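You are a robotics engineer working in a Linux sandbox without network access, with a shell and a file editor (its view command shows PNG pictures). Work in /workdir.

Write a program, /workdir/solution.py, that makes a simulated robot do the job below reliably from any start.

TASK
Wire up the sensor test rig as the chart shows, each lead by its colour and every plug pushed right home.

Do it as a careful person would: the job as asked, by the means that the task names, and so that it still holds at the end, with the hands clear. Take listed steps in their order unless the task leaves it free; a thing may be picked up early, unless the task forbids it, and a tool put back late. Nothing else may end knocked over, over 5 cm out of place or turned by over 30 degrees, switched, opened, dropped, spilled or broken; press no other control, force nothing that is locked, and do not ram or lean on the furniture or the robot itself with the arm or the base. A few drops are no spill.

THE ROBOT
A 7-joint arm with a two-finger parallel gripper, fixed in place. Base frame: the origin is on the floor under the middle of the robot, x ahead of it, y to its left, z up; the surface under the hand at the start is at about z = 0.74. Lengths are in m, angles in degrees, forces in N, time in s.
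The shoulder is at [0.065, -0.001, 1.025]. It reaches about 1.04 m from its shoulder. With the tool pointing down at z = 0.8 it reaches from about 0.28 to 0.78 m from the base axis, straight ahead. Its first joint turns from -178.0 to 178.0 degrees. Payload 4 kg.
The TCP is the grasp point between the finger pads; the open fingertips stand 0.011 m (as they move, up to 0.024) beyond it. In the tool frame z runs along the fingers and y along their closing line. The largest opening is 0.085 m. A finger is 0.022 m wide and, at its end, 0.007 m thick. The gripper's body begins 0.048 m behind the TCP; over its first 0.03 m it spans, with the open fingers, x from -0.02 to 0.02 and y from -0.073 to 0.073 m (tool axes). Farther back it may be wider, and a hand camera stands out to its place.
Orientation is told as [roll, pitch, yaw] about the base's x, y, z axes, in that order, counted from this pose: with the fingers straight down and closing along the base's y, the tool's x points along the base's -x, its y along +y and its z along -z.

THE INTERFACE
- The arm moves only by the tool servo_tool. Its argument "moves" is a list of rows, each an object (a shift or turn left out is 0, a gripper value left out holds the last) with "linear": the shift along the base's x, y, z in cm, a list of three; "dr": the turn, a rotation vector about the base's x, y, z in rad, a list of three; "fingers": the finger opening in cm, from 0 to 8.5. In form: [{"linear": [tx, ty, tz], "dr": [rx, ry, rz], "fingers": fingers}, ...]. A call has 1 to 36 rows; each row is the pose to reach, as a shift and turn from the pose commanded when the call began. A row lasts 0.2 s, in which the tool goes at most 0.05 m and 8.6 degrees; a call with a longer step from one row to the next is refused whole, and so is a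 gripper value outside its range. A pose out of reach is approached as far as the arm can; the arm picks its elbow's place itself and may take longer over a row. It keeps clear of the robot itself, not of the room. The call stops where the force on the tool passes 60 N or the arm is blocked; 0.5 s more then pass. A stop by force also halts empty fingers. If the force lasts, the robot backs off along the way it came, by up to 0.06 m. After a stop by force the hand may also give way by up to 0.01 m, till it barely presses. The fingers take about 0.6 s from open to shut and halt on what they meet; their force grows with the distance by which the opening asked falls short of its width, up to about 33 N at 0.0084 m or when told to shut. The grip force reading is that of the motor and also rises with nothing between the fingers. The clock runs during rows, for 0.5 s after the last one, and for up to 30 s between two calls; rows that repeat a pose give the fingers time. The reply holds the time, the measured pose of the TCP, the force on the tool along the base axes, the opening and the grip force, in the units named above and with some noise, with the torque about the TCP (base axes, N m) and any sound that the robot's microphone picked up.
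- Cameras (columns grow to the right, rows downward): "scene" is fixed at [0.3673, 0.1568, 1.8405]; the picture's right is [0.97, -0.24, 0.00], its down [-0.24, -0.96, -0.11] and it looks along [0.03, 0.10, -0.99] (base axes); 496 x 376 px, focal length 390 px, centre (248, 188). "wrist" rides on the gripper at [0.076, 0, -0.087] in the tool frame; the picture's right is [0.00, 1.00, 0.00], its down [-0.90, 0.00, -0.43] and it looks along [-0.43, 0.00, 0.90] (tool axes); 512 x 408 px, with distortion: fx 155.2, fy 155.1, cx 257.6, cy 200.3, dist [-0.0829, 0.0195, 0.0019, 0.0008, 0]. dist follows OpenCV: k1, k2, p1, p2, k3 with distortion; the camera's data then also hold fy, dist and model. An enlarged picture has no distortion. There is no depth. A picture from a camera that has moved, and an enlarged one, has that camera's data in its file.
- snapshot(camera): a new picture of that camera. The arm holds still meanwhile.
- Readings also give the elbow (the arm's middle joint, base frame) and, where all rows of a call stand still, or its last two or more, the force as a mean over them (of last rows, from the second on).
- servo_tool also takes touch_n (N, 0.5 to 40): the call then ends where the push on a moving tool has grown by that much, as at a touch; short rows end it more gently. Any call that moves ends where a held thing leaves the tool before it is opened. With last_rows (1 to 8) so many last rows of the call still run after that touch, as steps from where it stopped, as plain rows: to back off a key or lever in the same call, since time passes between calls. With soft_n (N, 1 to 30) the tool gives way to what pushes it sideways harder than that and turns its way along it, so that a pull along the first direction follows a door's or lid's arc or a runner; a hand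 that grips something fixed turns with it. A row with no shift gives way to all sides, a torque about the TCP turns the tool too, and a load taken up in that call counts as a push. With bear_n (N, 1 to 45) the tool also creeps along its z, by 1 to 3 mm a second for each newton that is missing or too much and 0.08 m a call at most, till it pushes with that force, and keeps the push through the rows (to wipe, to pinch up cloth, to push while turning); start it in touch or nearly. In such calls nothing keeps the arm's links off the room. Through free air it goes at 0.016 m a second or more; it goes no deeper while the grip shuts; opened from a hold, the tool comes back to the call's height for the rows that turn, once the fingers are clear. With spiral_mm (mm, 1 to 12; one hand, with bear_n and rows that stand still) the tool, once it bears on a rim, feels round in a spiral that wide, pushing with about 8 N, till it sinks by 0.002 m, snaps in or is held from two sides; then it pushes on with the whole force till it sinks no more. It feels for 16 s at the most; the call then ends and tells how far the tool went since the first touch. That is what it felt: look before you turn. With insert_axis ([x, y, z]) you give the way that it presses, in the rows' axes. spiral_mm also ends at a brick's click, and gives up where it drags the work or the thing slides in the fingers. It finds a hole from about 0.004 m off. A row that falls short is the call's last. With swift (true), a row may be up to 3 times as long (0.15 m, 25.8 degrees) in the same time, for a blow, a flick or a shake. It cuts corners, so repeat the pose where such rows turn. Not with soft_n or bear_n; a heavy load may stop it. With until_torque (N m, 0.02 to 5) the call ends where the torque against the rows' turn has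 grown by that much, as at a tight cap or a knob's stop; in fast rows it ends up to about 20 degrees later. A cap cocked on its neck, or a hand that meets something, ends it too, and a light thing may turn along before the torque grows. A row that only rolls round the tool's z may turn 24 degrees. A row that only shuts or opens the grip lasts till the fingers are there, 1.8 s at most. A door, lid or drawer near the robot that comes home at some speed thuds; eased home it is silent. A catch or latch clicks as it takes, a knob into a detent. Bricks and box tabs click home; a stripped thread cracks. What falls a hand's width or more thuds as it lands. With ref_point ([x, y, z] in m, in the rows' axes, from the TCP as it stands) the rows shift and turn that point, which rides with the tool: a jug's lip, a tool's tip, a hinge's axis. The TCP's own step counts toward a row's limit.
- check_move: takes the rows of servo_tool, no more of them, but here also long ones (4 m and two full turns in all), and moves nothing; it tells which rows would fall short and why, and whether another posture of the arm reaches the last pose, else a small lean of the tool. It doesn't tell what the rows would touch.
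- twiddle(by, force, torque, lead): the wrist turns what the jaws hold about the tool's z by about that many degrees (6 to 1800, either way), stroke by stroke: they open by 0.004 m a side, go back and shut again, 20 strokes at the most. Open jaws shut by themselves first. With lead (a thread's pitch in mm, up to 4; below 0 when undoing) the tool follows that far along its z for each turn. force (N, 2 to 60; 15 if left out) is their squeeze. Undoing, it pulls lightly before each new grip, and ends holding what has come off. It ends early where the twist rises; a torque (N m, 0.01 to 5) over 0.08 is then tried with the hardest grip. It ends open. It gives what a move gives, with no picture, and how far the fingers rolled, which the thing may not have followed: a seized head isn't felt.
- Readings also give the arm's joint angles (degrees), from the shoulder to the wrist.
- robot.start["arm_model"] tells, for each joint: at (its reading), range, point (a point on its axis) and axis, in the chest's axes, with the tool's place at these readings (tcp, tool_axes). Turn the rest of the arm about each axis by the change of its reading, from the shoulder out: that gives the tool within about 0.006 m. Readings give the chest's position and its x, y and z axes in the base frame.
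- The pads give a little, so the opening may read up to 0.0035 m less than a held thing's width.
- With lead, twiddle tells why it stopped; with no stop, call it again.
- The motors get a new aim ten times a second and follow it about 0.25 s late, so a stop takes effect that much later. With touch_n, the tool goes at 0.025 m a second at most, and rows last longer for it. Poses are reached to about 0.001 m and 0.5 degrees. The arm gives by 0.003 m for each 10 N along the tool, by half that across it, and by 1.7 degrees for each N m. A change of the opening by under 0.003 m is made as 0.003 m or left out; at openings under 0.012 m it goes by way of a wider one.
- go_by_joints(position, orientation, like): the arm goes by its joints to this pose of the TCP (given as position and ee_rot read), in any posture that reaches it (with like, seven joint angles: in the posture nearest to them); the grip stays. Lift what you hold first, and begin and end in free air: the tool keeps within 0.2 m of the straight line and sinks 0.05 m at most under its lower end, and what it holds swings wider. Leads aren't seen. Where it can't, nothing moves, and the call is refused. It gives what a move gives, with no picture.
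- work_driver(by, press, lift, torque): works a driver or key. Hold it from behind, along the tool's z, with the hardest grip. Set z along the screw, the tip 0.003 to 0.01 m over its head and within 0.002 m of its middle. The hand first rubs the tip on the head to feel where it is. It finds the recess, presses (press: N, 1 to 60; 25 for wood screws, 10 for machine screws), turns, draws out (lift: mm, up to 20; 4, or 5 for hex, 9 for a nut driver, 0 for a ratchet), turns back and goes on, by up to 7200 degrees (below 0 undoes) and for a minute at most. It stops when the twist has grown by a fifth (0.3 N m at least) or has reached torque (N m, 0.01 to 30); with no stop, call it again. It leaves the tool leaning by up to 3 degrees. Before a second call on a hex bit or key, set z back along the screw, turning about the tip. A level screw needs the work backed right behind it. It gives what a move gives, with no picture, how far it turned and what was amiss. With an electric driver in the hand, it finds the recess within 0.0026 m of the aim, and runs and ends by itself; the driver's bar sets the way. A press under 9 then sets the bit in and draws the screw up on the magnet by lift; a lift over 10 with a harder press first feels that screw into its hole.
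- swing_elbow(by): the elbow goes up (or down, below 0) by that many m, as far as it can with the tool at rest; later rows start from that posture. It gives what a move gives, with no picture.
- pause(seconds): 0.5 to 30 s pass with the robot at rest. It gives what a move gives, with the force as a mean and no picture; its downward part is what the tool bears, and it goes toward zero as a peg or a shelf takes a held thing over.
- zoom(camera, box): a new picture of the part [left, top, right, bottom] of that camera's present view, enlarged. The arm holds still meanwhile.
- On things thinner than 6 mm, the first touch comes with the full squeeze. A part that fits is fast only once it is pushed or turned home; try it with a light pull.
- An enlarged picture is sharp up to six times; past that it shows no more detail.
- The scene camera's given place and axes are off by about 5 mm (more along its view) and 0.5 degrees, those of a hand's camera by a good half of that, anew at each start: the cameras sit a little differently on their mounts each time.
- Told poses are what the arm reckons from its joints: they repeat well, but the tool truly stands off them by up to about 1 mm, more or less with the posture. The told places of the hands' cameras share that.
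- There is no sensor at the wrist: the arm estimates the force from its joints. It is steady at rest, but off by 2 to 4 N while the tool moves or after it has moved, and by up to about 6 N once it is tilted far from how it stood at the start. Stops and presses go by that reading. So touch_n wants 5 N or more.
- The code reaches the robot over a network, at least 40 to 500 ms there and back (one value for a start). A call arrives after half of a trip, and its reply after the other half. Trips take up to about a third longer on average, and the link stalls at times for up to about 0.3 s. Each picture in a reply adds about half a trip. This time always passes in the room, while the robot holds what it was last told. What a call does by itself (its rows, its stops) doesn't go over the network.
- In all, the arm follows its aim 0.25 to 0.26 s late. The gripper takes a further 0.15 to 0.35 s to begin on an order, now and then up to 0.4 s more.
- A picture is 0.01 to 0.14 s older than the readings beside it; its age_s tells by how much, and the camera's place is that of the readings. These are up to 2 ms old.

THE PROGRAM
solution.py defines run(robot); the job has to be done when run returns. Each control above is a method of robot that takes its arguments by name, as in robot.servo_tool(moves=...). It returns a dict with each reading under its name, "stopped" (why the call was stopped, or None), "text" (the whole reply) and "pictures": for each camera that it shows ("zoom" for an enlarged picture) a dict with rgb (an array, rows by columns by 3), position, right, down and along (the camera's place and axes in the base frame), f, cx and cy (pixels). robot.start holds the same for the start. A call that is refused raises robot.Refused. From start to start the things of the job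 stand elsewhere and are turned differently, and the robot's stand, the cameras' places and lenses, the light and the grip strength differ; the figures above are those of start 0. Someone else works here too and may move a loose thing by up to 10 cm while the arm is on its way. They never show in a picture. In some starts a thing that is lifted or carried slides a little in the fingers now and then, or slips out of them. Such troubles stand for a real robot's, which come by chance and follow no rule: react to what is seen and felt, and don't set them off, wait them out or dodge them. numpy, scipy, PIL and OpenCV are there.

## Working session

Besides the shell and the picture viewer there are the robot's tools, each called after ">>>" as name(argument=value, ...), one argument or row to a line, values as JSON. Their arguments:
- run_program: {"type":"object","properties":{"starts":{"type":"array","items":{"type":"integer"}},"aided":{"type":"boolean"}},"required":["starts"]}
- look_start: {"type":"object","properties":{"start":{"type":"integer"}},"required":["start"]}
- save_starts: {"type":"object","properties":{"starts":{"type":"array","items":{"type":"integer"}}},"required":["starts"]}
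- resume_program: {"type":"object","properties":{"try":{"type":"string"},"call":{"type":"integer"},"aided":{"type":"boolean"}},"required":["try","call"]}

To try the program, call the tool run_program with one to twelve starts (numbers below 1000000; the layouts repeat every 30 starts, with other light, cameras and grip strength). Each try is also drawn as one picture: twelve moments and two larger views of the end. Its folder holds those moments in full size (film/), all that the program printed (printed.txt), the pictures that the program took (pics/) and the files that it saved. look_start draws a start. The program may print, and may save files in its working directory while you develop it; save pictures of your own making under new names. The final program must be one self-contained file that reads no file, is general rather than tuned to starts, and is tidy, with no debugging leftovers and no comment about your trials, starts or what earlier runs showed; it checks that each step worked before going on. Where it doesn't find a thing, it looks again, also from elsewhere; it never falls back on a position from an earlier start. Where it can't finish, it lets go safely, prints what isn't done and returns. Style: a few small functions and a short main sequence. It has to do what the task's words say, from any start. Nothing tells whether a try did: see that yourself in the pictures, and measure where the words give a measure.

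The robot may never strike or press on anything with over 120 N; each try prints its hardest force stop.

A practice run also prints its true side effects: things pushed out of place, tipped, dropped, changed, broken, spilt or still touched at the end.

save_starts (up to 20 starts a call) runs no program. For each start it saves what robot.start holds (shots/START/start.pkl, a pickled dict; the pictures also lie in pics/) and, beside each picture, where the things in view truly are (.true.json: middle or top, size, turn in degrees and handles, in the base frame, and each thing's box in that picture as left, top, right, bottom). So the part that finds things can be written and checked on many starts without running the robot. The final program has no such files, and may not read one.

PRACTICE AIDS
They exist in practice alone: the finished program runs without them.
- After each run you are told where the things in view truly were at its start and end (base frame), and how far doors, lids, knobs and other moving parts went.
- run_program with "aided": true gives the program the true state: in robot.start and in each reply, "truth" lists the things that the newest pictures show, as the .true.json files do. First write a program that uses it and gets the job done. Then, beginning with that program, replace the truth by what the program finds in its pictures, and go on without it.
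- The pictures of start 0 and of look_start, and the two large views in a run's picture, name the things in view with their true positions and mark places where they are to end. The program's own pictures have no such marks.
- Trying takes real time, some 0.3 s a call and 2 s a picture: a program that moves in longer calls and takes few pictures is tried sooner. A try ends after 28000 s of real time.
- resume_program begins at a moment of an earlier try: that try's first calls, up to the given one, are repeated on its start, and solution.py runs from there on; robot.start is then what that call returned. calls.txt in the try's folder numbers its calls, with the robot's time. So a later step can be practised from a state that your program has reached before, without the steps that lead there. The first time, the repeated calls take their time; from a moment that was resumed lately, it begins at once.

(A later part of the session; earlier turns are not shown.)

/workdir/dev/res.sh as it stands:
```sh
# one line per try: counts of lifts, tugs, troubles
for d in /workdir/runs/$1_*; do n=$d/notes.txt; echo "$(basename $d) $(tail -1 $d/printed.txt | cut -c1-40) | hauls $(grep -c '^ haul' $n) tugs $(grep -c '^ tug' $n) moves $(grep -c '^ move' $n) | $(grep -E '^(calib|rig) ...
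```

>>> run_program(
  starts=[7,8,9,10,11,12,14,15],
  aided=true,
)

```text
start 7: the program ran to its end; ended at 1523 s after 461 calls; force stops 0; side effects: none; picture: runs/023_start7/film.png
truly, at the start (base frame, m): blue lead middle [0.436, 0.139, 0.743]; blue plug middle [0.514, 0.246, 0.744], turned -64.0 degrees; blue plug middle [0.55, 0.145, 0.744], turned -49.0 degrees; yellow lead middle [0.205, 0.368, 0.743]; yellow plug middle [0.269, 0.476, 0.746], turned -55.0 degrees; yellow plug middle [0.329, 0.391, 0.746], turned -55.0 degrees; green lead middle [0.415, 0.146, 0.744]; green plug middle [0.469, 0.259, 0.746], turned -50.0 degrees; green plug middle [0.537, 0.18, 0.746], turned -51.0 degrees; white lead middle [0.298, 0.274, 0.743]; white plug middle [0.379, 0.369, 0.744], turned -65.0 degrees; white plug middle [0.423, 0.274, 0.744], turned -65.0 degrees; red lead middle [0.678, -0.087, 0.743]; red plug middle [0.644, 0.033, 0.745], turned -9.0 degrees; red plug middle [0.747, 0.017, 0.745], turned -9.0 degrees
truly, at the end (base frame, m): blue lead middle [0.328, 0.333, 0.764]; blue plug middle [0.329, 0.478, 0.782], turned -45.0 degrees; blue plug middle [0.471, 0.337, 0.782], turned -45.0 degrees; yellow lead middle [0.375, 0.28, 0.761]; yellow plug middle [0.402, 0.41, 0.782], turned -45.0 degrees; yellow plug middle [0.501, 0.311, 0.782], turned -45.0 degrees; green lead middle [0.509, 0.151, 0.758]; green plug middle [0.53, 0.282, 0.782], turned -45.0 degrees; green plug middle [0.643, 0.169, 0.782], turned -45.0 degrees; white lead middle [0.552, 0.109, 0.763]; white plug middle [0.556, 0.251, 0.783], turned -45.0 degrees; white plug middle [0.696, 0.112, 0.782], turned -45.0 degrees; red lead middle [0.602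, 0.07, 0.761]; red plug middle [0.584, 0.224, 0.782], turned -45.0 degrees; red plug middle [0.757, 0.05, 0.782], turned -46.0 degrees; parcel tape roll middle [1.025, -0.205, 0.764], turned 135.0 degrees
All ten plugs are home.

start 8: the program ran to its end; ended at 1318 s after 449 calls; force stops 0; side effects: none; picture: runs/023_start8/film.png
truly, at the start (base frame, m): blue lead middle [0.421, 0.171, 0.745]; blue plug middle [0.428, 0.301, 0.744], turned -24.0 degrees; blue plug middle [0.524, 0.236, 0.745], turned -26.0 degrees; yellow lead middle [0.225, 0.289, 0.743]; yellow plug middle [0.195, 0.411, 0.746], turned -11.0 degrees; yellow plug middle [0.297, 0.392, 0.746], turned -10.0 degrees; green lead middle [0.356, 0.215, 0.743]; green plug middle [0.407, 0.33, 0.746], turned -46.0 degrees; green plug middle [0.477, 0.252, 0.746], turned -48.0 degrees; white lead middle [0.3, 0.36, 0.743]; white plug middle [0.327, 0.481, 0.744], turned -38.0 degrees; white plug middle [0.41, 0.418, 0.744], turned -38.0 degrees; red lead middle [0.524, 0.13, 0.743]; red plug middle [0.607, 0.222, 0.745], turned -67.0 degrees; red plug middle [0.649, 0.127, 0.745], turned -66.0 degrees
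truly, at the end (base frame, m): blue lead middle [0.291, 0.441, 0.762]; blue plug middle [0.435, 0.443, 0.782], turned -45.0 degrees; yellow lead middle [0.336, 0.39, 0.762]; yellow plug middle [0.466, 0.417, 0.783], turned -45.0 degrees; green lead middle [0.471, 0.257, 0.76]; green plug middle [0.494, 0.388, 0.782], turned -45.0 degrees; green plug middle [0.607, 0.275, 0.782], turned -45.0 degrees; white lead middle [0.517, 0.215, 0.763]; white plug middle [0.52, 0.358, 0.782], turned -45.0 degrees; white plug middle [0.661, 0.218, 0.782], turned -45.0 degrees; red lead middle [0.567, 0.175, 0.762]; red plug middle [0.549, 0.33, 0.782], turned -45.0 degrees; red plug middle [0.722, 0.156, 0.782], turned -45.0 degrees; wiring chart middle [0.721, 0.49, 0.873], turned -45.0 degrees; parcel tape roll middle [0.99, -0.099, 0.764], turned 135.0 degrees; red log book middle [1.022, 0.293, 0.749], turned -53.0 degrees
All ten plugs are home.

start 9: the program ran to its end; ended at 1338 s after 455 calls; force stops 0; side effects: none; picture: runs/023_start9/film.png
truly, at the start (base frame, m): blue lead middle [0.505, 0.082, 0.743]; blue plug middle [0.549, 0.198, 0.744], turned -46.0 degrees; blue plug middle [0.622, 0.124, 0.744], turned -46.0 degrees; yellow lead middle [0.07, 0.376, 0.743]; yellow plug middle [0.172, 0.45, 0.746], turned -78.0 degrees; yellow plug middle [0.193, 0.349, 0.746], turned -78.0 degrees; green lead middle [0.331, 0.254, 0.743]; green plug middle [0.378, 0.375, 0.746], turned -46.0 degrees; green plug middle [0.446, 0.294, 0.746], turned -39.0 degrees; white lead middle [0.383, 0.185, 0.744]; white plug middle [0.38, 0.309, 0.744], turned -23.0 degrees; white plug middle [0.476, 0.268, 0.744], turned -23.0 degrees; red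 lead middle [0.593, 0.003, 0.743]; red plug middle [0.658, 0.11, 0.745], turned -56.0 degrees; red plug middle [0.716, 0.024, 0.745], turned -56.0 degrees
truly, at the end (base frame, m): blue lead middle [0.293, 0.37, 0.76]; blue plug middle [0.294, 0.513, 0.782], turned -45.0 degrees; blue plug middle [0.435, 0.372, 0.782], turned -45.0 degrees; yellow lead middle [0.336, 0.319, 0.762]; yellow plug middle [0.367, 0.445, 0.782], turned -45.0 degrees; yellow plug middle [0.466, 0.346, 0.782], turned -45.0 degrees; green lead middle [0.472, 0.185, 0.762]; green plug middle [0.494, 0.317, 0.782], turned -45.0 degrees; green plug middle [0.607, 0.204, 0.782], turned -45.0 degrees; white lead middle [0.516, 0.145, 0.761]; white plug middle [0.52, 0.287, 0.782], turned -45.0 degrees; white plug middle [0.661, 0.147, 0.782], turned -45.0 degrees; red lead middle [0.567, 0.105, 0.761]; red plug middle [0.549, 0.259, 0.782], turned -45.0 degrees; red plug middle [0.722, 0.086, 0.782], turned -45.0 degrees; wiring chart middle [0.742, 0.406, 0.873], turned -47.0 degrees
All ten plugs are home.

start 10: the program ran to its end; ended at 1762 s after 548 calls; force stops 0; side effects: none; picture: runs/023_start10/film.png
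truly, at the start (base frame, m): blue lead middle [0.376, -0.317, 0.743]; blue plug middle [0.486, -0.258, 0.744], turned -87.0 degrees; blue plug middle [0.492, -0.362, 0.744], turned -87.0 degrees; yellow lead middle [0.339, 0.126, 0.743]; yellow plug middle [0.403, 0.235, 0.746], turned -55.0 degrees; yellow plug middle [0.463, 0.15, 0.746], turned -55.0 degrees; green lead middle [0.373, -0.142, 0.744]; green plug middle [0.479, -0.075, 0.746], turned -82.0 degrees; green plug middle [0.495, -0.178, 0.746], turned -82.0 degrees; white lead middle [0.364, -0.056, 0.743]; white plug middle [0.486, -0.03, 0.744], turned -103.0 degrees; white plug middle [0.462, -0.132, 0.744], turned -103.0 degrees; red lead middle [0.263, -0.325, 0.743]; red plug middle [0.383, -0.29, 0.746], turned -97.0 degrees; red plug middle [0.368, -0.392, 0.745], turned -98.0 degrees
truly, at the end (base frame, m): blue lead middle [0.417, 0.055, 0.763]; blue plug middle [0.521, 0.155, 0.782], turned -90.0 degrees; blue plug middle [0.521, -0.045, 0.782], turned -90.0 degrees; yellow lead middle [0.413, -0.012, 0.762]; yellow plug middle [0.524, 0.055, 0.782], turned -91.0 degrees; yellow plug middle [0.524, -0.085, 0.782], turned -90.0 degrees; green lead middle [0.416, -0.203, 0.76]; green plug middle [0.524, -0.125, 0.782], turned -90.0 degrees; green plug middle [0.524, -0.285, 0.782], turned -90.0 degrees; white lead middle [0.417, -0.263, 0.763]; white plug middle [0.521, -0.165, 0.782], turned -90.0 degrees; white plug middle [0.521, -0.363, 0.782], turned -90.0 degrees; red lead middle [0.426, -0.326, 0.761]; red plug middle [0.521, -0.205, 0.782], turned -90.0 degrees; red plug middle [0.521, -0.45, 0.782], turned -90.0 degrees; parcel tape roll middle [0.53, -0.82, 0.764], turned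 90.0 degrees
All ten plugs are home.

start 11: the program ran to its end; ended at 1964 s after 641 calls; force stops 0; side effects: none; picture: runs/023_start11/film.png
truly, at the start (base frame, m): blue lead middle [0.443, 0.122, 0.744]; blue plug middle [0.457, 0.245, 0.744], turned -32.0 degrees; blue plug middle [0.546, 0.191, 0.744], turned -32.0 degrees; yellow lead middle [0.185, 0.294, 0.741]; yellow plug middle [0.265, 0.392, 0.746], turned -64.0 degrees; yellow plug middle [0.311, 0.298, 0.746], turned -64.0 degrees; green lead middle [0.43, 0.217, 0.743]; green plug middle [0.471, 0.336, 0.746], turned -44.0 degrees; green plug middle [0.547, 0.264, 0.746], turned -44.0 degrees; white lead middle [0.314, 0.306, 0.743]; white plug middle [0.338, 0.428, 0.744], turned -36.0 degrees; white plug middle [0.423, 0.367, 0.744], turned -36.0 degrees; red lead middle [0.64, 0.034, 0.743]; red plug middle [0.735, 0.115, 0.745], turned -74.0 degrees; red plug middle [0.764, 0.015, 0.745], turned -74.0 degrees
truly, at the end (base frame, m): blue lead middle [0.327, 0.405, 0.761]; blue plug middle [0.329, 0.549, 0.782], turned -45.0 degrees; blue plug middle [0.471, 0.407, 0.782], turned -45.0 degrees; yellow lead middle [0.376, 0.35, 0.761]; yellow plug middle [0.402, 0.48, 0.782], turned -45.0 degrees; yellow plug middle [0.501, 0.381, 0.782], turned -45.0 degrees; green lead middle [0.514, 0.215, 0.76]; green plug middle [0.53, 0.353, 0.782], turned -45.0 degrees; green plug middle [0.643, 0.24, 0.782], turned -45.0 degrees; white lead middle [0.552, 0.179, 0.763]; white plug middle [0.556, 0.322, 0.783], turned -45.0 degrees; white plug middle [0.696, 0.182, 0.782], turned -45.0 degrees; red lead middle [0.603, 0.139, 0.762]; red plug middle [0.584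, 0.294, 0.782], turned -44.0 degrees; red plug middle [0.757, 0.121, 0.782], turned -46.0 degrees; parcel tape roll middle [1.025, -0.134, 0.764], turned 135.0 degrees
All ten plugs are home.

start 12: the program ran to its end; ended at 1791 s after 615 calls; force stops 0; side effects: none; picture: runs/023_start12/film.png
truly, at the start (base frame, m): blue lead middle [0.43, 0.142, 0.743]; blue plug middle [0.473, 0.258, 0.744], turned -45.0 degrees; blue plug middle [0.546, 0.185, 0.744], turned -45.0 degrees; yellow lead middle [0.175, 0.333, 0.742]; yellow plug middle [0.199, 0.457, 0.746], turned -35.0 degrees; yellow plug middle [0.284, 0.397, 0.746], turned -35.0 degrees; green lead middle [0.473, 0.215, 0.748]; green plug middle [0.546, 0.302, 0.746], turned -55.0 degrees; green plug middle [0.606, 0.217, 0.746], turned -55.0 degrees; white lead middle [0.315, 0.328, 0.742]; white plug middle [0.362, 0.449, 0.744], turned -52.0 degrees; white plug middle [0.426, 0.367, 0.744], turned -52.0 degrees; red lead middle [0.693, -0.047, 0.743]; red plug middle [0.709, 0.077, 0.745], turned -32.0 degrees; red plug middle [0.797, 0.021, 0.745], turned -32.0 degrees
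truly, at the end (base frame, m): blue lead middle [0.328, 0.404, 0.764]; blue plug middle [0.329, 0.549, 0.782], turned -45.0 degrees; blue plug middle [0.471, 0.407, 0.782], turned -45.0 degrees; yellow lead middle [0.372, 0.354, 0.761]; yellow plug middle [0.402, 0.48, 0.782], turned -45.0 degrees; yellow plug middle [0.501, 0.381, 0.782], turned -45.0 degrees; green lead middle [0.498, 0.236, 0.763]; green plug middle [0.53, 0.353, 0.782], turned -45.0 degrees; green plug middle [0.643, 0.24, 0.782], turned -45.0 degrees; white lead middle [0.559, 0.174, 0.762]; white plug middle [0.556, 0.322, 0.782], turned -45.0 degrees; white plug middle [0.696, 0.182, 0.782], turned -45.0 degrees; red lead middle [0.602, 0.14, 0.765]; red plug middle [0.584, 0.294, 0.782], turned -45.0 degrees; red plug middle [0.757, 0.121, 0.782], turned -45.0 degrees; wiring chart middle [0.762, 0.479, 0.873], turned -57.0 degrees
All ten plugs are home.

start 14: the program ran to its end; ended at 1609 s after 495 calls; force stops 0; side effects: none; picture: runs/023_start14/film.png
truly, at the start (base frame, m): blue lead middle [0.365, -0.181, 0.744]; blue plug middle [0.47, -0.105, 0.744], turned -76.0 degrees; blue plug middle [0.48, -0.21, 0.744], turned -74.0 degrees; yellow lead middle [0.35, 0.091, 0.743]; yellow plug middle [0.433, 0.188, 0.746], turned -64.0 degrees; yellow plug middle [0.475, 0.092, 0.746], turned -58.0 degrees; green lead middle [0.367, -0.125, 0.744]; green plug middle [0.465, -0.051, 0.746], turned -80.0 degrees; green plug middle [0.493, -0.15, 0.746], turned -77.0 degrees; white lead middle [0.315, -0.035, 0.744]; white plug middle [0.37, 0.071, 0.745], turned -57.0 degrees; white plug middle [0.444, -0.009, 0.744], turned -57.0 degrees; red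 lead middle [0.323, -0.283, 0.744]; red plug middle [0.425, -0.213, 0.745], turned -81.0 degrees; red plug middle [0.444, -0.316, 0.745], turned -80.0 degrees
truly, at the end (base frame, m): blue lead middle [0.417, 0.106, 0.763]; blue plug middle [0.521, 0.205, 0.782], turned -90.0 degrees; blue plug middle [0.521, 0.005, 0.782], turned -90.0 degrees; yellow lead middle [0.413, 0.034, 0.761]; yellow plug middle [0.524, 0.105, 0.782], turned -90.0 degrees; yellow plug middle [0.524, -0.035, 0.782], turned -90.0 degrees; green lead middle [0.416, -0.15, 0.76]; green plug middle [0.524, -0.075, 0.782], turned -90.0 degrees; green plug middle [0.524, -0.235, 0.782], turned -91.0 degrees; white lead middle [0.418, -0.21, 0.763]; white plug middle [0.521, -0.115, 0.783], turned -90.0 degrees; white plug middle [0.521, -0.313, 0.782], turned -90.0 degrees; red lead middle [0.425, -0.278, 0.762]; red plug middle [0.521, -0.155, 0.782], turned -89.0 degrees; red plug middle [0.521, -0.4, 0.782], turned -90.0 degrees; parcel tape roll middle [0.53, -0.77, 0.764], turned 90.0 degrees
All ten plugs are home.

start 15: the program ran to its end; ended at 2608 s after 939 calls; force stops 0; side effects: none; picture: runs/023_start15/film.png
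truly, at the start (base frame, m): blue lead middle [0.425, 0.048, 0.744]; blue plug middle [0.484, 0.157, 0.744], turned -50.0 degrees; blue plug middle [0.546, 0.075, 0.744], turned -54.0 degrees; yellow lead middle [0.154, 0.29, 0.743]; yellow plug middle [0.235, 0.387, 0.746], turned -64.0 degrees; yellow plug middle [0.28, 0.293, 0.746], turned -64.0 degrees; green lead middle [0.458, 0.114, 0.743]; green plug middle [0.52, 0.224, 0.746], turned -53.0 degrees; green plug middle [0.582, 0.14, 0.746], turned -54.0 degrees; white lead middle [0.327, 0.2, 0.743]; white plug middle [0.387, 0.309, 0.744], turned -53.0 degrees; white plug middle [0.449, 0.226, 0.744], turned -53.0 degrees; red lead middle [0.811, -0.121, 0.743]; red plug middle [0.785, 0.001, 0.745], turned -13.0 degrees; red plug middle [0.887, -0.022, 0.745], turned -13.0 degrees
truly, at the end (base frame, m): blue lead middle [0.362, 0.298, 0.764]; blue plug middle [0.365, 0.443, 0.782], turned -45.0 degrees; blue plug middle [0.506, 0.301, 0.782], turned -45.0 degrees; yellow lead middle [0.407, 0.248, 0.761]; yellow plug middle [0.438, 0.374, 0.782], turned -45.0 degrees; yellow plug middle [0.537, 0.275, 0.782], turned -45.0 degrees; green lead middle [0.554, 0.134, 0.781]; green plug middle [0.565, 0.247, 0.782], turned -45.0 degrees; green plug middle [0.676, 0.133, 0.783], turned -49.0 degrees; white lead middle [0.589, 0.073, 0.762]; white plug middle [0.591, 0.216, 0.782], turned -45.0 degrees; white plug middle [0.731, 0.076, 0.782], turned -45.0 degrees; red lead middle [0.778, -0.124, 0.743]; red plug middle [0.7, -0.014, 0.745], turned -9.0 degrees; red plug middle [0.887, -0.022, 0.745], turned -13.0 degrees; wiring chart middle [0.823, 0.359, 0.873], turned -39.0 degrees
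Not plugged in: DC IN, BATTERY
```

```bash
cd /workdir; sh dev/res.sh 023
```

```text
023_start10 All ten plugs are home. | hauls 4 tugs 0 moves 15 | 1.967 10  z 739.86 | 
023_start11 All ten plugs are home. | hauls 4 tugs 0 moves 18 | 2.202 10  z 740.63 |  1 the fingers did not close on the white plug's sides; 1 the plug did not go into its socket;
023_start12 All ten plugs are home. | hauls 4 tugs 0 moves 14 | 1.942 10  z 738.33 |  1 the plug has slid in the fingers;
023_start14 All ten plugs are home. | hauls 5 tugs 0 moves 12 | 2.158 10  z 740.02 | 
023_start15 Not plugged in: DC IN, BATTERY | hauls 39 tugs 36 moves 11 | 1.976 10  z 740.13 |  34 out of the arm's reach; 1 the arm fell short of its goal;
023_start7 All ten plugs are home. | hauls 4 tugs 0 moves 12 | 1.926 10  z 739.33 |  1 something is in the way of the fingers at the blue plug;
023_start8 All ten plugs are home. | hauls 3 tugs 0 moves 12 | 2.094 10  z 740.69 | 
023_start9 All ten plugs are home. | hauls 2 tugs 0 moves 13 | 1.78 10  z 739.89 | 
```

```bash
cd /workdir; ls; wc -l src/*; cat src/a_core.py
```

```text
build.sh
dev
pics
rbuild.sh
runs
shots
solution.py
src
start0
  357 src/a_core.py
  135 src/b_rig.py
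  180 src/c_see.py
  200 src/d_hand.py
  227 src/e_plan.py
   16 src/hooks.py
 1115 total
"""Wire up the sensor test rig: five leads, ten plugs, each found by eye and pushed home.

Leads are taken topmost first, and one that lies where another's loop will hang is laid aside
beforehand, so that no cord gets hooked round another.
"""
from collections import Counter, namedtuple
from itertools import combinations, permutations, product

import cv2
import numpy as np
from scipy.optimize import least_squares
from scipy.spatial.transform import Rotation

# Rig frame: origin on the bench under socket LAN 2, x into the fronts, y to the left, z up.
# Plug frame: origin in the middle of the shoulder between body and nose, x along the nose, z up.
Kind = namedtuple("Kind", "length width height rounding nose hole")
USB = Kind(0.028, 0.016, 0.0085, 0.0013, 0.009, (0.0132, 0.0056))
LAN = Kind(0.0258, 0.0139, 0.012, 0.0013, 0.013, (0.0129, 0.0092))
JACK = Kind(0.027, 0.011, 0.011, 0.0027, 0.010, (0.0065, 0.0065))
KIND = {"blue": USB, "yellow": LAN, "green": LAN, "white": USB, "red": JACK}
TINTS = {"blue": (-0.5, 0.63), "yellow": (0.21, -1.28), "green": (-0.85, -0.55), "red": (1.09, -0.12)}

# The chart: each lead's two sockets, the left one first.
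CHART = {"blue": ("CAMERA", "USB 1"), "yellow": ("SCANNER", "LAN 1"), "green": ("LAN 2", "RADIO"),
         "white": ("USB 2", "RECEIVER"), "red": ("DC IN", "BATTERY")}
COLOUR_AT = {name: colour for colour, names in CHART.items() for name in names}
SOCKET_Y = {"CAMERA": 0.28, "SCANNER": 0.18, "USB 1": 0.08, "LAN 1": 0.04, "LAN 2": 0.0,
            "USB 2": -0.04, "DC IN": -0.08, "RADIO": -0.16, "RECEIVER": -0.238, "BATTERY": -0.325}
SOCKET_Z = 0.042
GROUPS = (["CAMERA", "SCANNER"], ["USB 1", "LAN 1", "LAN 2", "USB 2", "DC IN"], ["RADIO", "RECEIVER", "BATTERY"])
BOARD_Y = (-0.365, 0.32)
BENCH_Z = 0.74
EDGE_X = -0.29  # just short of the bench's front edge
WALL_Y = 0.57  # just short of the wall at the bench's left end
REST = np.array([-0.14, 0, 0.21])  # free air before the rig, where the arm changes its posture
SLOTS = np.arange(-0.44, 0.47, 0.02)  # where along the bench a lead may be laid

FINGERS_DOWN = np.diag([-1.0, 1.0, -1.0])
AHEAD, UP = np.array([1.0, 0.0, 0.0]), np.array([0.0, 0.0, 1.0])
TIP = 0.024  # the nearly shut fingertips beyond the TCP
PAD = 0.011  # half a finger's width
HOME = 0.002  # a plug seen to stand out less than this has snapped in
CORD = 0.004  # a cord's thickness
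SLACK = 0.006  # how much wider than a plug the fingers open


class Trouble(Exception):
    """A step did not work out."""


# ---------------------------------------------------------------- geometry

def turn(yaw=0.0, pitch=0.0):
    """Rotation by yaw about z, with x raised by pitch (degrees)."""
    return Rotation.from_euler("ZY", [yaw, -pitch], degrees=True).as_matrix()


def wrap(angle):
    return (angle + 180) % 360 - 180


def ramp(value, low, high):
    return np.clip((value - low) / (high - low), 0, 1)


def unit(vector):
    return vector / np.linalg.norm(vector)


def grid(xs, ys, zs):
    """Points on a plane: one of the three is a single number."""
    return np.stack(np.meshgrid(xs, ys, zs, indexing="ij"), -1).squeeze()


class Pose:
    def __init__(self, p=(0, 0, 0), R=np.eye(3)):
        self.p, self.R = np.array(p, float), R

    def at(self, points):
        return np.asarray(points) @ self.R.T + self.p

    def local(self, points):
        return (np.asarray(points) - self.p) @ self.R

    def __mul__(self, other):
        return Pose(self.at(other.p), self.R @ other.R)

    def __add__(self, shift):
        return Pose(self.p + shift, self.R)

    def inverse(self):
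        return Pose(self.local((0, 0, 0)), self.R.T)

    def toward(self, other, part):
        spin = Rotation.from_matrix(other.R @ self.R.T).as_rotvec()
        return Pose(self.p + part * (other.p - self.p), Rotation.from_rotvec(part * spin).as_matrix() @ self.R)

    @property
    def yaw(self):
        return np.degrees(np.arctan2(-self.R[0, 1], self.R[1, 1]))

    @property
    def pitch(self):
        return np.degrees(np.arcsin(self.R[2, 0]))


def hand_pose(p, yaw=0.0, pitch=0.0):
    """The tool pointing down, its camera behind it, its fingers swung forward by pitch."""
    return Pose(p, turn(yaw, pitch) @ FINGERS_DOWN)


def socket_pose(name):
    return Pose((0, SOCKET_Y[name], SOCKET_Z))


def maximise(score, spread, rounds=9, count=700):
    """The offsets from zero that a batch score likes best, and their score (cross-entropy search)."""
    random = np.random.default_rng(0)
    spread = np.asarray(spread, float)
    tries = random.uniform(-1, 1, (4 * count, len(spread)))
    for _ in range(rounds):
        values = score(tries * spread)
        order = np.argsort(-values)[:count // 16]
        elite, top = tries[order], values[order[0]]
        noise = random.normal(size=(count, len(elite))) @ (elite - elite.mean(0)) / len(elite) ** 0.5
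        parents = elite[random.integers(len(elite) // 3, size=count)]
        tries = np.vstack([elite, np.clip(parents + 0.7 * noise, -1.2, 1.2)])
    return elite[0] * spread, top


# ---------------------------------------------------------------- pictures

class View:
    """A picture with its camera's pose in a frame (axes right, down, along), and the bench's grey."""

    def __init__(self, picture, frame, mount_error=Pose(), grey=None):
        self.picture, self.rgb, self.grey = picture, np.asarray(picture["rgb"]), grey
        axes = np.column_stack([picture[name] for name in ("right", "down", "along")])
        self.camera = frame.inverse() * Pose(picture["position"], axes) * mount_error

    def project(self, points):
        q, lens = self.camera.local(points), self.picture
        depth = np.maximum(q[..., 2], 1e-3)
        x, y = q[..., 0] / depth, q[..., 1] / depth
        if "dist" in lens:
            k1, k2, p1, p2, k3 = lens["dist"]
            r = x * x + y * y
            x, y = x * k + 2 * p1 * x * y + p2 * (r + 2 * x * x), y * k + 2 * p2 * x * y + p1 * (r + 2 * y * y)
        return np.stack([lens["cx"] + lens["f"] * x, lens["cy"] + lens.get("fy", lens["f"]) * y], -1)

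    def shows(self, points):
        pixels = self.project(points)
        return ((pixels > 0) & (pixels < self.rgb.shape[1::-1])).all(-1)

    def sample(self, points, image=None, border=cv2.BORDER_REPLICATE):
        """The picture, or an image made from it, at a two-dimensional array of points."""
        pixels = np.clip(self.project(points) - 0.5, -9, 9999).astype(np.float32)
        return cv2.remap(self.rgb if image is None else image, pixels, None, cv2.INTER_LINEAR, borderMode=border)


def log_light(image, blur=0.7):
    return cv2.GaussianBlur(np.log(image.astype(np.float32) + 12), (0, 0), blur)


def tints(rgb, grey):
    """Log red and blue against green, and log brightness, all relative to the bench's grey."""
    c = np.log((rgb.astype(np.float32) + 6) / (grey + 6))
    return c[..., 0] - c[..., 1], c[..., 2] - c[..., 1], c.mean(-1)


def bench_grey(rgb):
    pixels = rgb.reshape(-1, 3)
    pixels = pixels[pixels.min(1) > 20]
    return np.median(pixels, 0).astype(np.float32) if len(pixels) else np.full(3, 128, np.float32)


def disc(size):
    return cv2.getStructuringElement(cv2.MORPH_ELLIPSE, (int(size) | 1,) * 2)


# ---------------------------------------------------------------- the arm

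class Joints:
    """The arm's kinematics, to choose a posture: the last joint's stop lies amid the work."""

    def __init__(self, start):
        model, chest = start["arm_model"], np.array(start["chest position"])
        self.zero, self.limits = np.array(model["at"]), np.array(model["range"])
        self.points, self.axes = np.array(model["point"]) + chest, np.array(model["axis"])
        self.tool = Pose(model["tcp"] + chest, np.array(model["tool_axes"]).T)

    def forward(self, angles):
        link, axes, points = Pose(), [], []
        turns = Rotation.from_rotvec(self.axes * np.radians(angles - self.zero)[:, None]).as_matrix()
        for axis, point, R in zip(self.axes, self.points, turns):
            axes.append(link.R @ axis)
            points.append(link.at(point))
            link = link * Pose(point - R @ point, R)
        tool = link * self.tool
        return tool, np.vstack([np.cross(axes, tool.p - points).T, np.transpose(axes)])

    def bearing(self, point):
        return np.degrees(np.arctan2(*(point - self.points[0])[1::-1]))

    def solve(self, goal, swing):
        """Joint angles for a pose with joint 3 at swing, joint 7 counted from 0 to 360; or None."""
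        bearing = self.bearing(goal.p)
        angles = np.array([bearing + 0.6 * swing, 45, swing, 90, 0, 45, 180 + wrap(goal.yaw - bearing)])
        free = [0, 1, 3, 4, 5, 6]
        for _ in range(25):
            tool, jacobian = self.forward(angles)
            error = np.r_[goal.p - tool.p, Rotation.from_matrix(goal.R @ tool.R.T).as_rotvec()]
            if np.abs(error).max() < 1e-3:
                inside = (angles > self.limits[:, 0] + 3) & (angles < self.limits[:, 1] - 3)
                return angles if inside[:6].all() and angles[3] > 14 else None
            J = jacobian[:, free]
            step = np.linalg.solve(J.T @ J + 1e-4 * np.eye(6), J.T @ error)
            angles[free] += np.degrees(step / max(1, np.abs(step).max() / 0.4))
        return None

    def strain(self, goal, side):
        """The elbow swing that a pose needs with joint 7 on this side (1 or -1) of its stop."""
        for swing in range(0, 61, 15):
            angles = self.solve(goal, -side * swing)
            if angles is None and swing == 0:
                break
            if angles is not None and 8 < side * (180 - angles[6]) < 340:
                return swing
        return np.inf


class Arm:
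    """The robot, with all poses and forces in one frame: the rig's, once that is known."""
    CAMERA = Pose((0.0763, -0.0001, -0.0862), np.array([[0, -0.902, -0.4316], [1, 0, 0], [0, -0.4316, 0.902]]))

    def __init__(self, robot):
        self.robot, self.state, self.joints = robot, robot.start, Joints(robot.start)
        self.frame, self.mount_error, self.grey = Pose((0, 0, BENCH_Z)), Pose(), None

    @property
    def pose(self):
        R = Rotation.from_euler("xyz", self.state["ee_rot"], degrees=True).as_matrix()
        return self.frame.inverse() * Pose(self.state["position"], R @ FINGERS_DOWN)

    @property
    def force(self):
        return self.state["contact_force"] @ self.frame.R

    @property
    def width(self):
        return self.state["grip_width"]

    @property
    def side(self):
        return 1 if self.state["joint angles"][6] > 0 else -1

    def rows(self, rows, **options):
        self.state = self.robot.servo_tool(moves=rows, **options)
        if self.state["stopped"] and 'as much as was asked' not in self.state["stopped"]: note('  STOP', self.state["stopped"], self.pose.p, self.state['time_s'])
        return self.state["stopped"]

    def move(self, *goals, fingers=None, step=0.04, **options):
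        """Go straight from pose to pose. Returns why the arm stopped, if it did."""
        path = [self.pose]
        for goal in goals:
            here = path[-1]
            angle = Rotation.from_matrix(goal.R @ here.R.T).magnitude()
            count = int(max(np.linalg.norm(goal.p - here.p) / step, angle / 0.13)) + 1
            path += [here.toward(goal, (k + 1) / count) for k in range(count)]
        for first in range(1, len(path), 36):
            start = path[first - 1]
            rows = [{"linear": list(100 * self.frame.R @ (pose.p - start.p)),
                     "dr": list(self.frame.R @ Rotation.from_matrix(pose.R @ start.R.T).as_rotvec())}
                    for pose in path[first:first + 36]]
            if fingers is not None:
                rows[0]["fingers"] = 100 * fingers
            if self.rows(rows, **options):
                break
        return self.state["stopped"]

    def grip(self, width):
        self.rows([{"fingers": 100 * min(width, 0.085)}] * 2)

    def best_side(self, *poses):
        """The side of joint 7's stop from which all poses are reached best, and the strain there."""
        strains = {1: 0, -1: 0}
        for side in strains:
            for pose in poses:
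                if strains[side] < np.inf:
                    strains[side] = max(strains[side], self.joints.strain(self.frame * pose, side))
        side = min(strains, key=lambda s: strains[s] - (20 if s == self.side else 0))
        return side, strains[side]

    def reaches(self, *poses):
        return self.best_side(*poses)[1] <= 45

    def go(self, place, side):
        """Go by the joints to a place in free air, into an easy posture on this side of joint 7's stop."""
        place = self.frame.at(place)
        yaw = self.joints.bearing(place) - 25 * side
        like = self.joints.solve(hand_pose(place, yaw), 0)
        self.state = self.robot.go_by_joints(position=list(place), orientation=[0, 0, yaw], like=list(wrap(like)))

    def look(self, points=None):
        """A picture from the hand: the whole view, or enlarged so that it just holds the points."""
        if points is None:
            picture = self.robot.snapshot(camera="wrist")["pictures"]["wrist"]
        else:
            whole = View(self.robot.start["pictures"]["wrist"], self.frame)
            whole.camera = self.pose * self.CAMERA * self.mount_error
            size = np.array(whole.rgb.shape[1::-1])
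            pixels = np.clip(whole.project(np.reshape(points, (-1, 3))), 0, size)
            half = size / 2 * np.clip(np.max(np.ptp(pixels, axis=0) / size), 1 / 6, 0.9)
            middle = np.clip((pixels.min(0) + pixels.max(0)) / 2, half, size - half)
            picture = self.robot.zoom(camera="wrist", box=np.r_[middle - half, middle + half].tolist())["pictures"]["zoom"]
        return View(picture, self.frame, self.mount_error, self.grey)

    def hand_in(self, view):
        """The tool's pose as it was for a picture."""
        return view.camera * (self.CAMERA * self.mount_error).inverse()


def travel(arm, goal, then=(), fingers=None):
    """Bring the empty hand to a pose from above, in a posture that also serves the poses after it."""
    side, strain = arm.best_side(goal, *then)
    if np.isinf(strain):
        raise Trouble("out of the arm's reach")

    def raised(pose):
        return pose + UP * max(0, 0.15 - pose.p[2])

    if arm.pose.p[2] < 0.14:
        arm.move(raised(arm.pose))
    if side != arm.side or abs(arm.state["joint angles"][2]) > 40:
        arm.move(Pose(REST, arm.pose.R))
        arm.go(REST, side)
    if abs(wrap(goal.yaw - arm.pose.yaw)) > 110:  # turn the way round that keeps off joint 7's stop
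        halfway = (arm.pose.p + raised(goal).p) / 2
        arm.move(hand_pose(halfway, arm.joints.bearing(arm.frame.at(halfway)) - arm.frame.yaw - 90 * side))
    arm.move(raised(goal), goal, fingers=fingers)
    if np.linalg.norm(arm.pose.p - goal.p) > 0.01:
        note('  short', arm.state['stopped'], arm.pose.p - goal.p, arm.state['joint angles'])
        raise Trouble("the arm fell short of its goal")


def look_from(arm, pose, points=None):
    """A picture from a pose high above the bench, or from as near it as the arm comes."""
    inward = unit((REST - pose.p) * (1, 1, 0) + 1e-6)
    for _ in range(12):
        if arm.reaches(pose):
            break
        pose = pose + 0.02 * inward
    travel(arm, pose, fingers=0.085)
    return arm.look(points)
```

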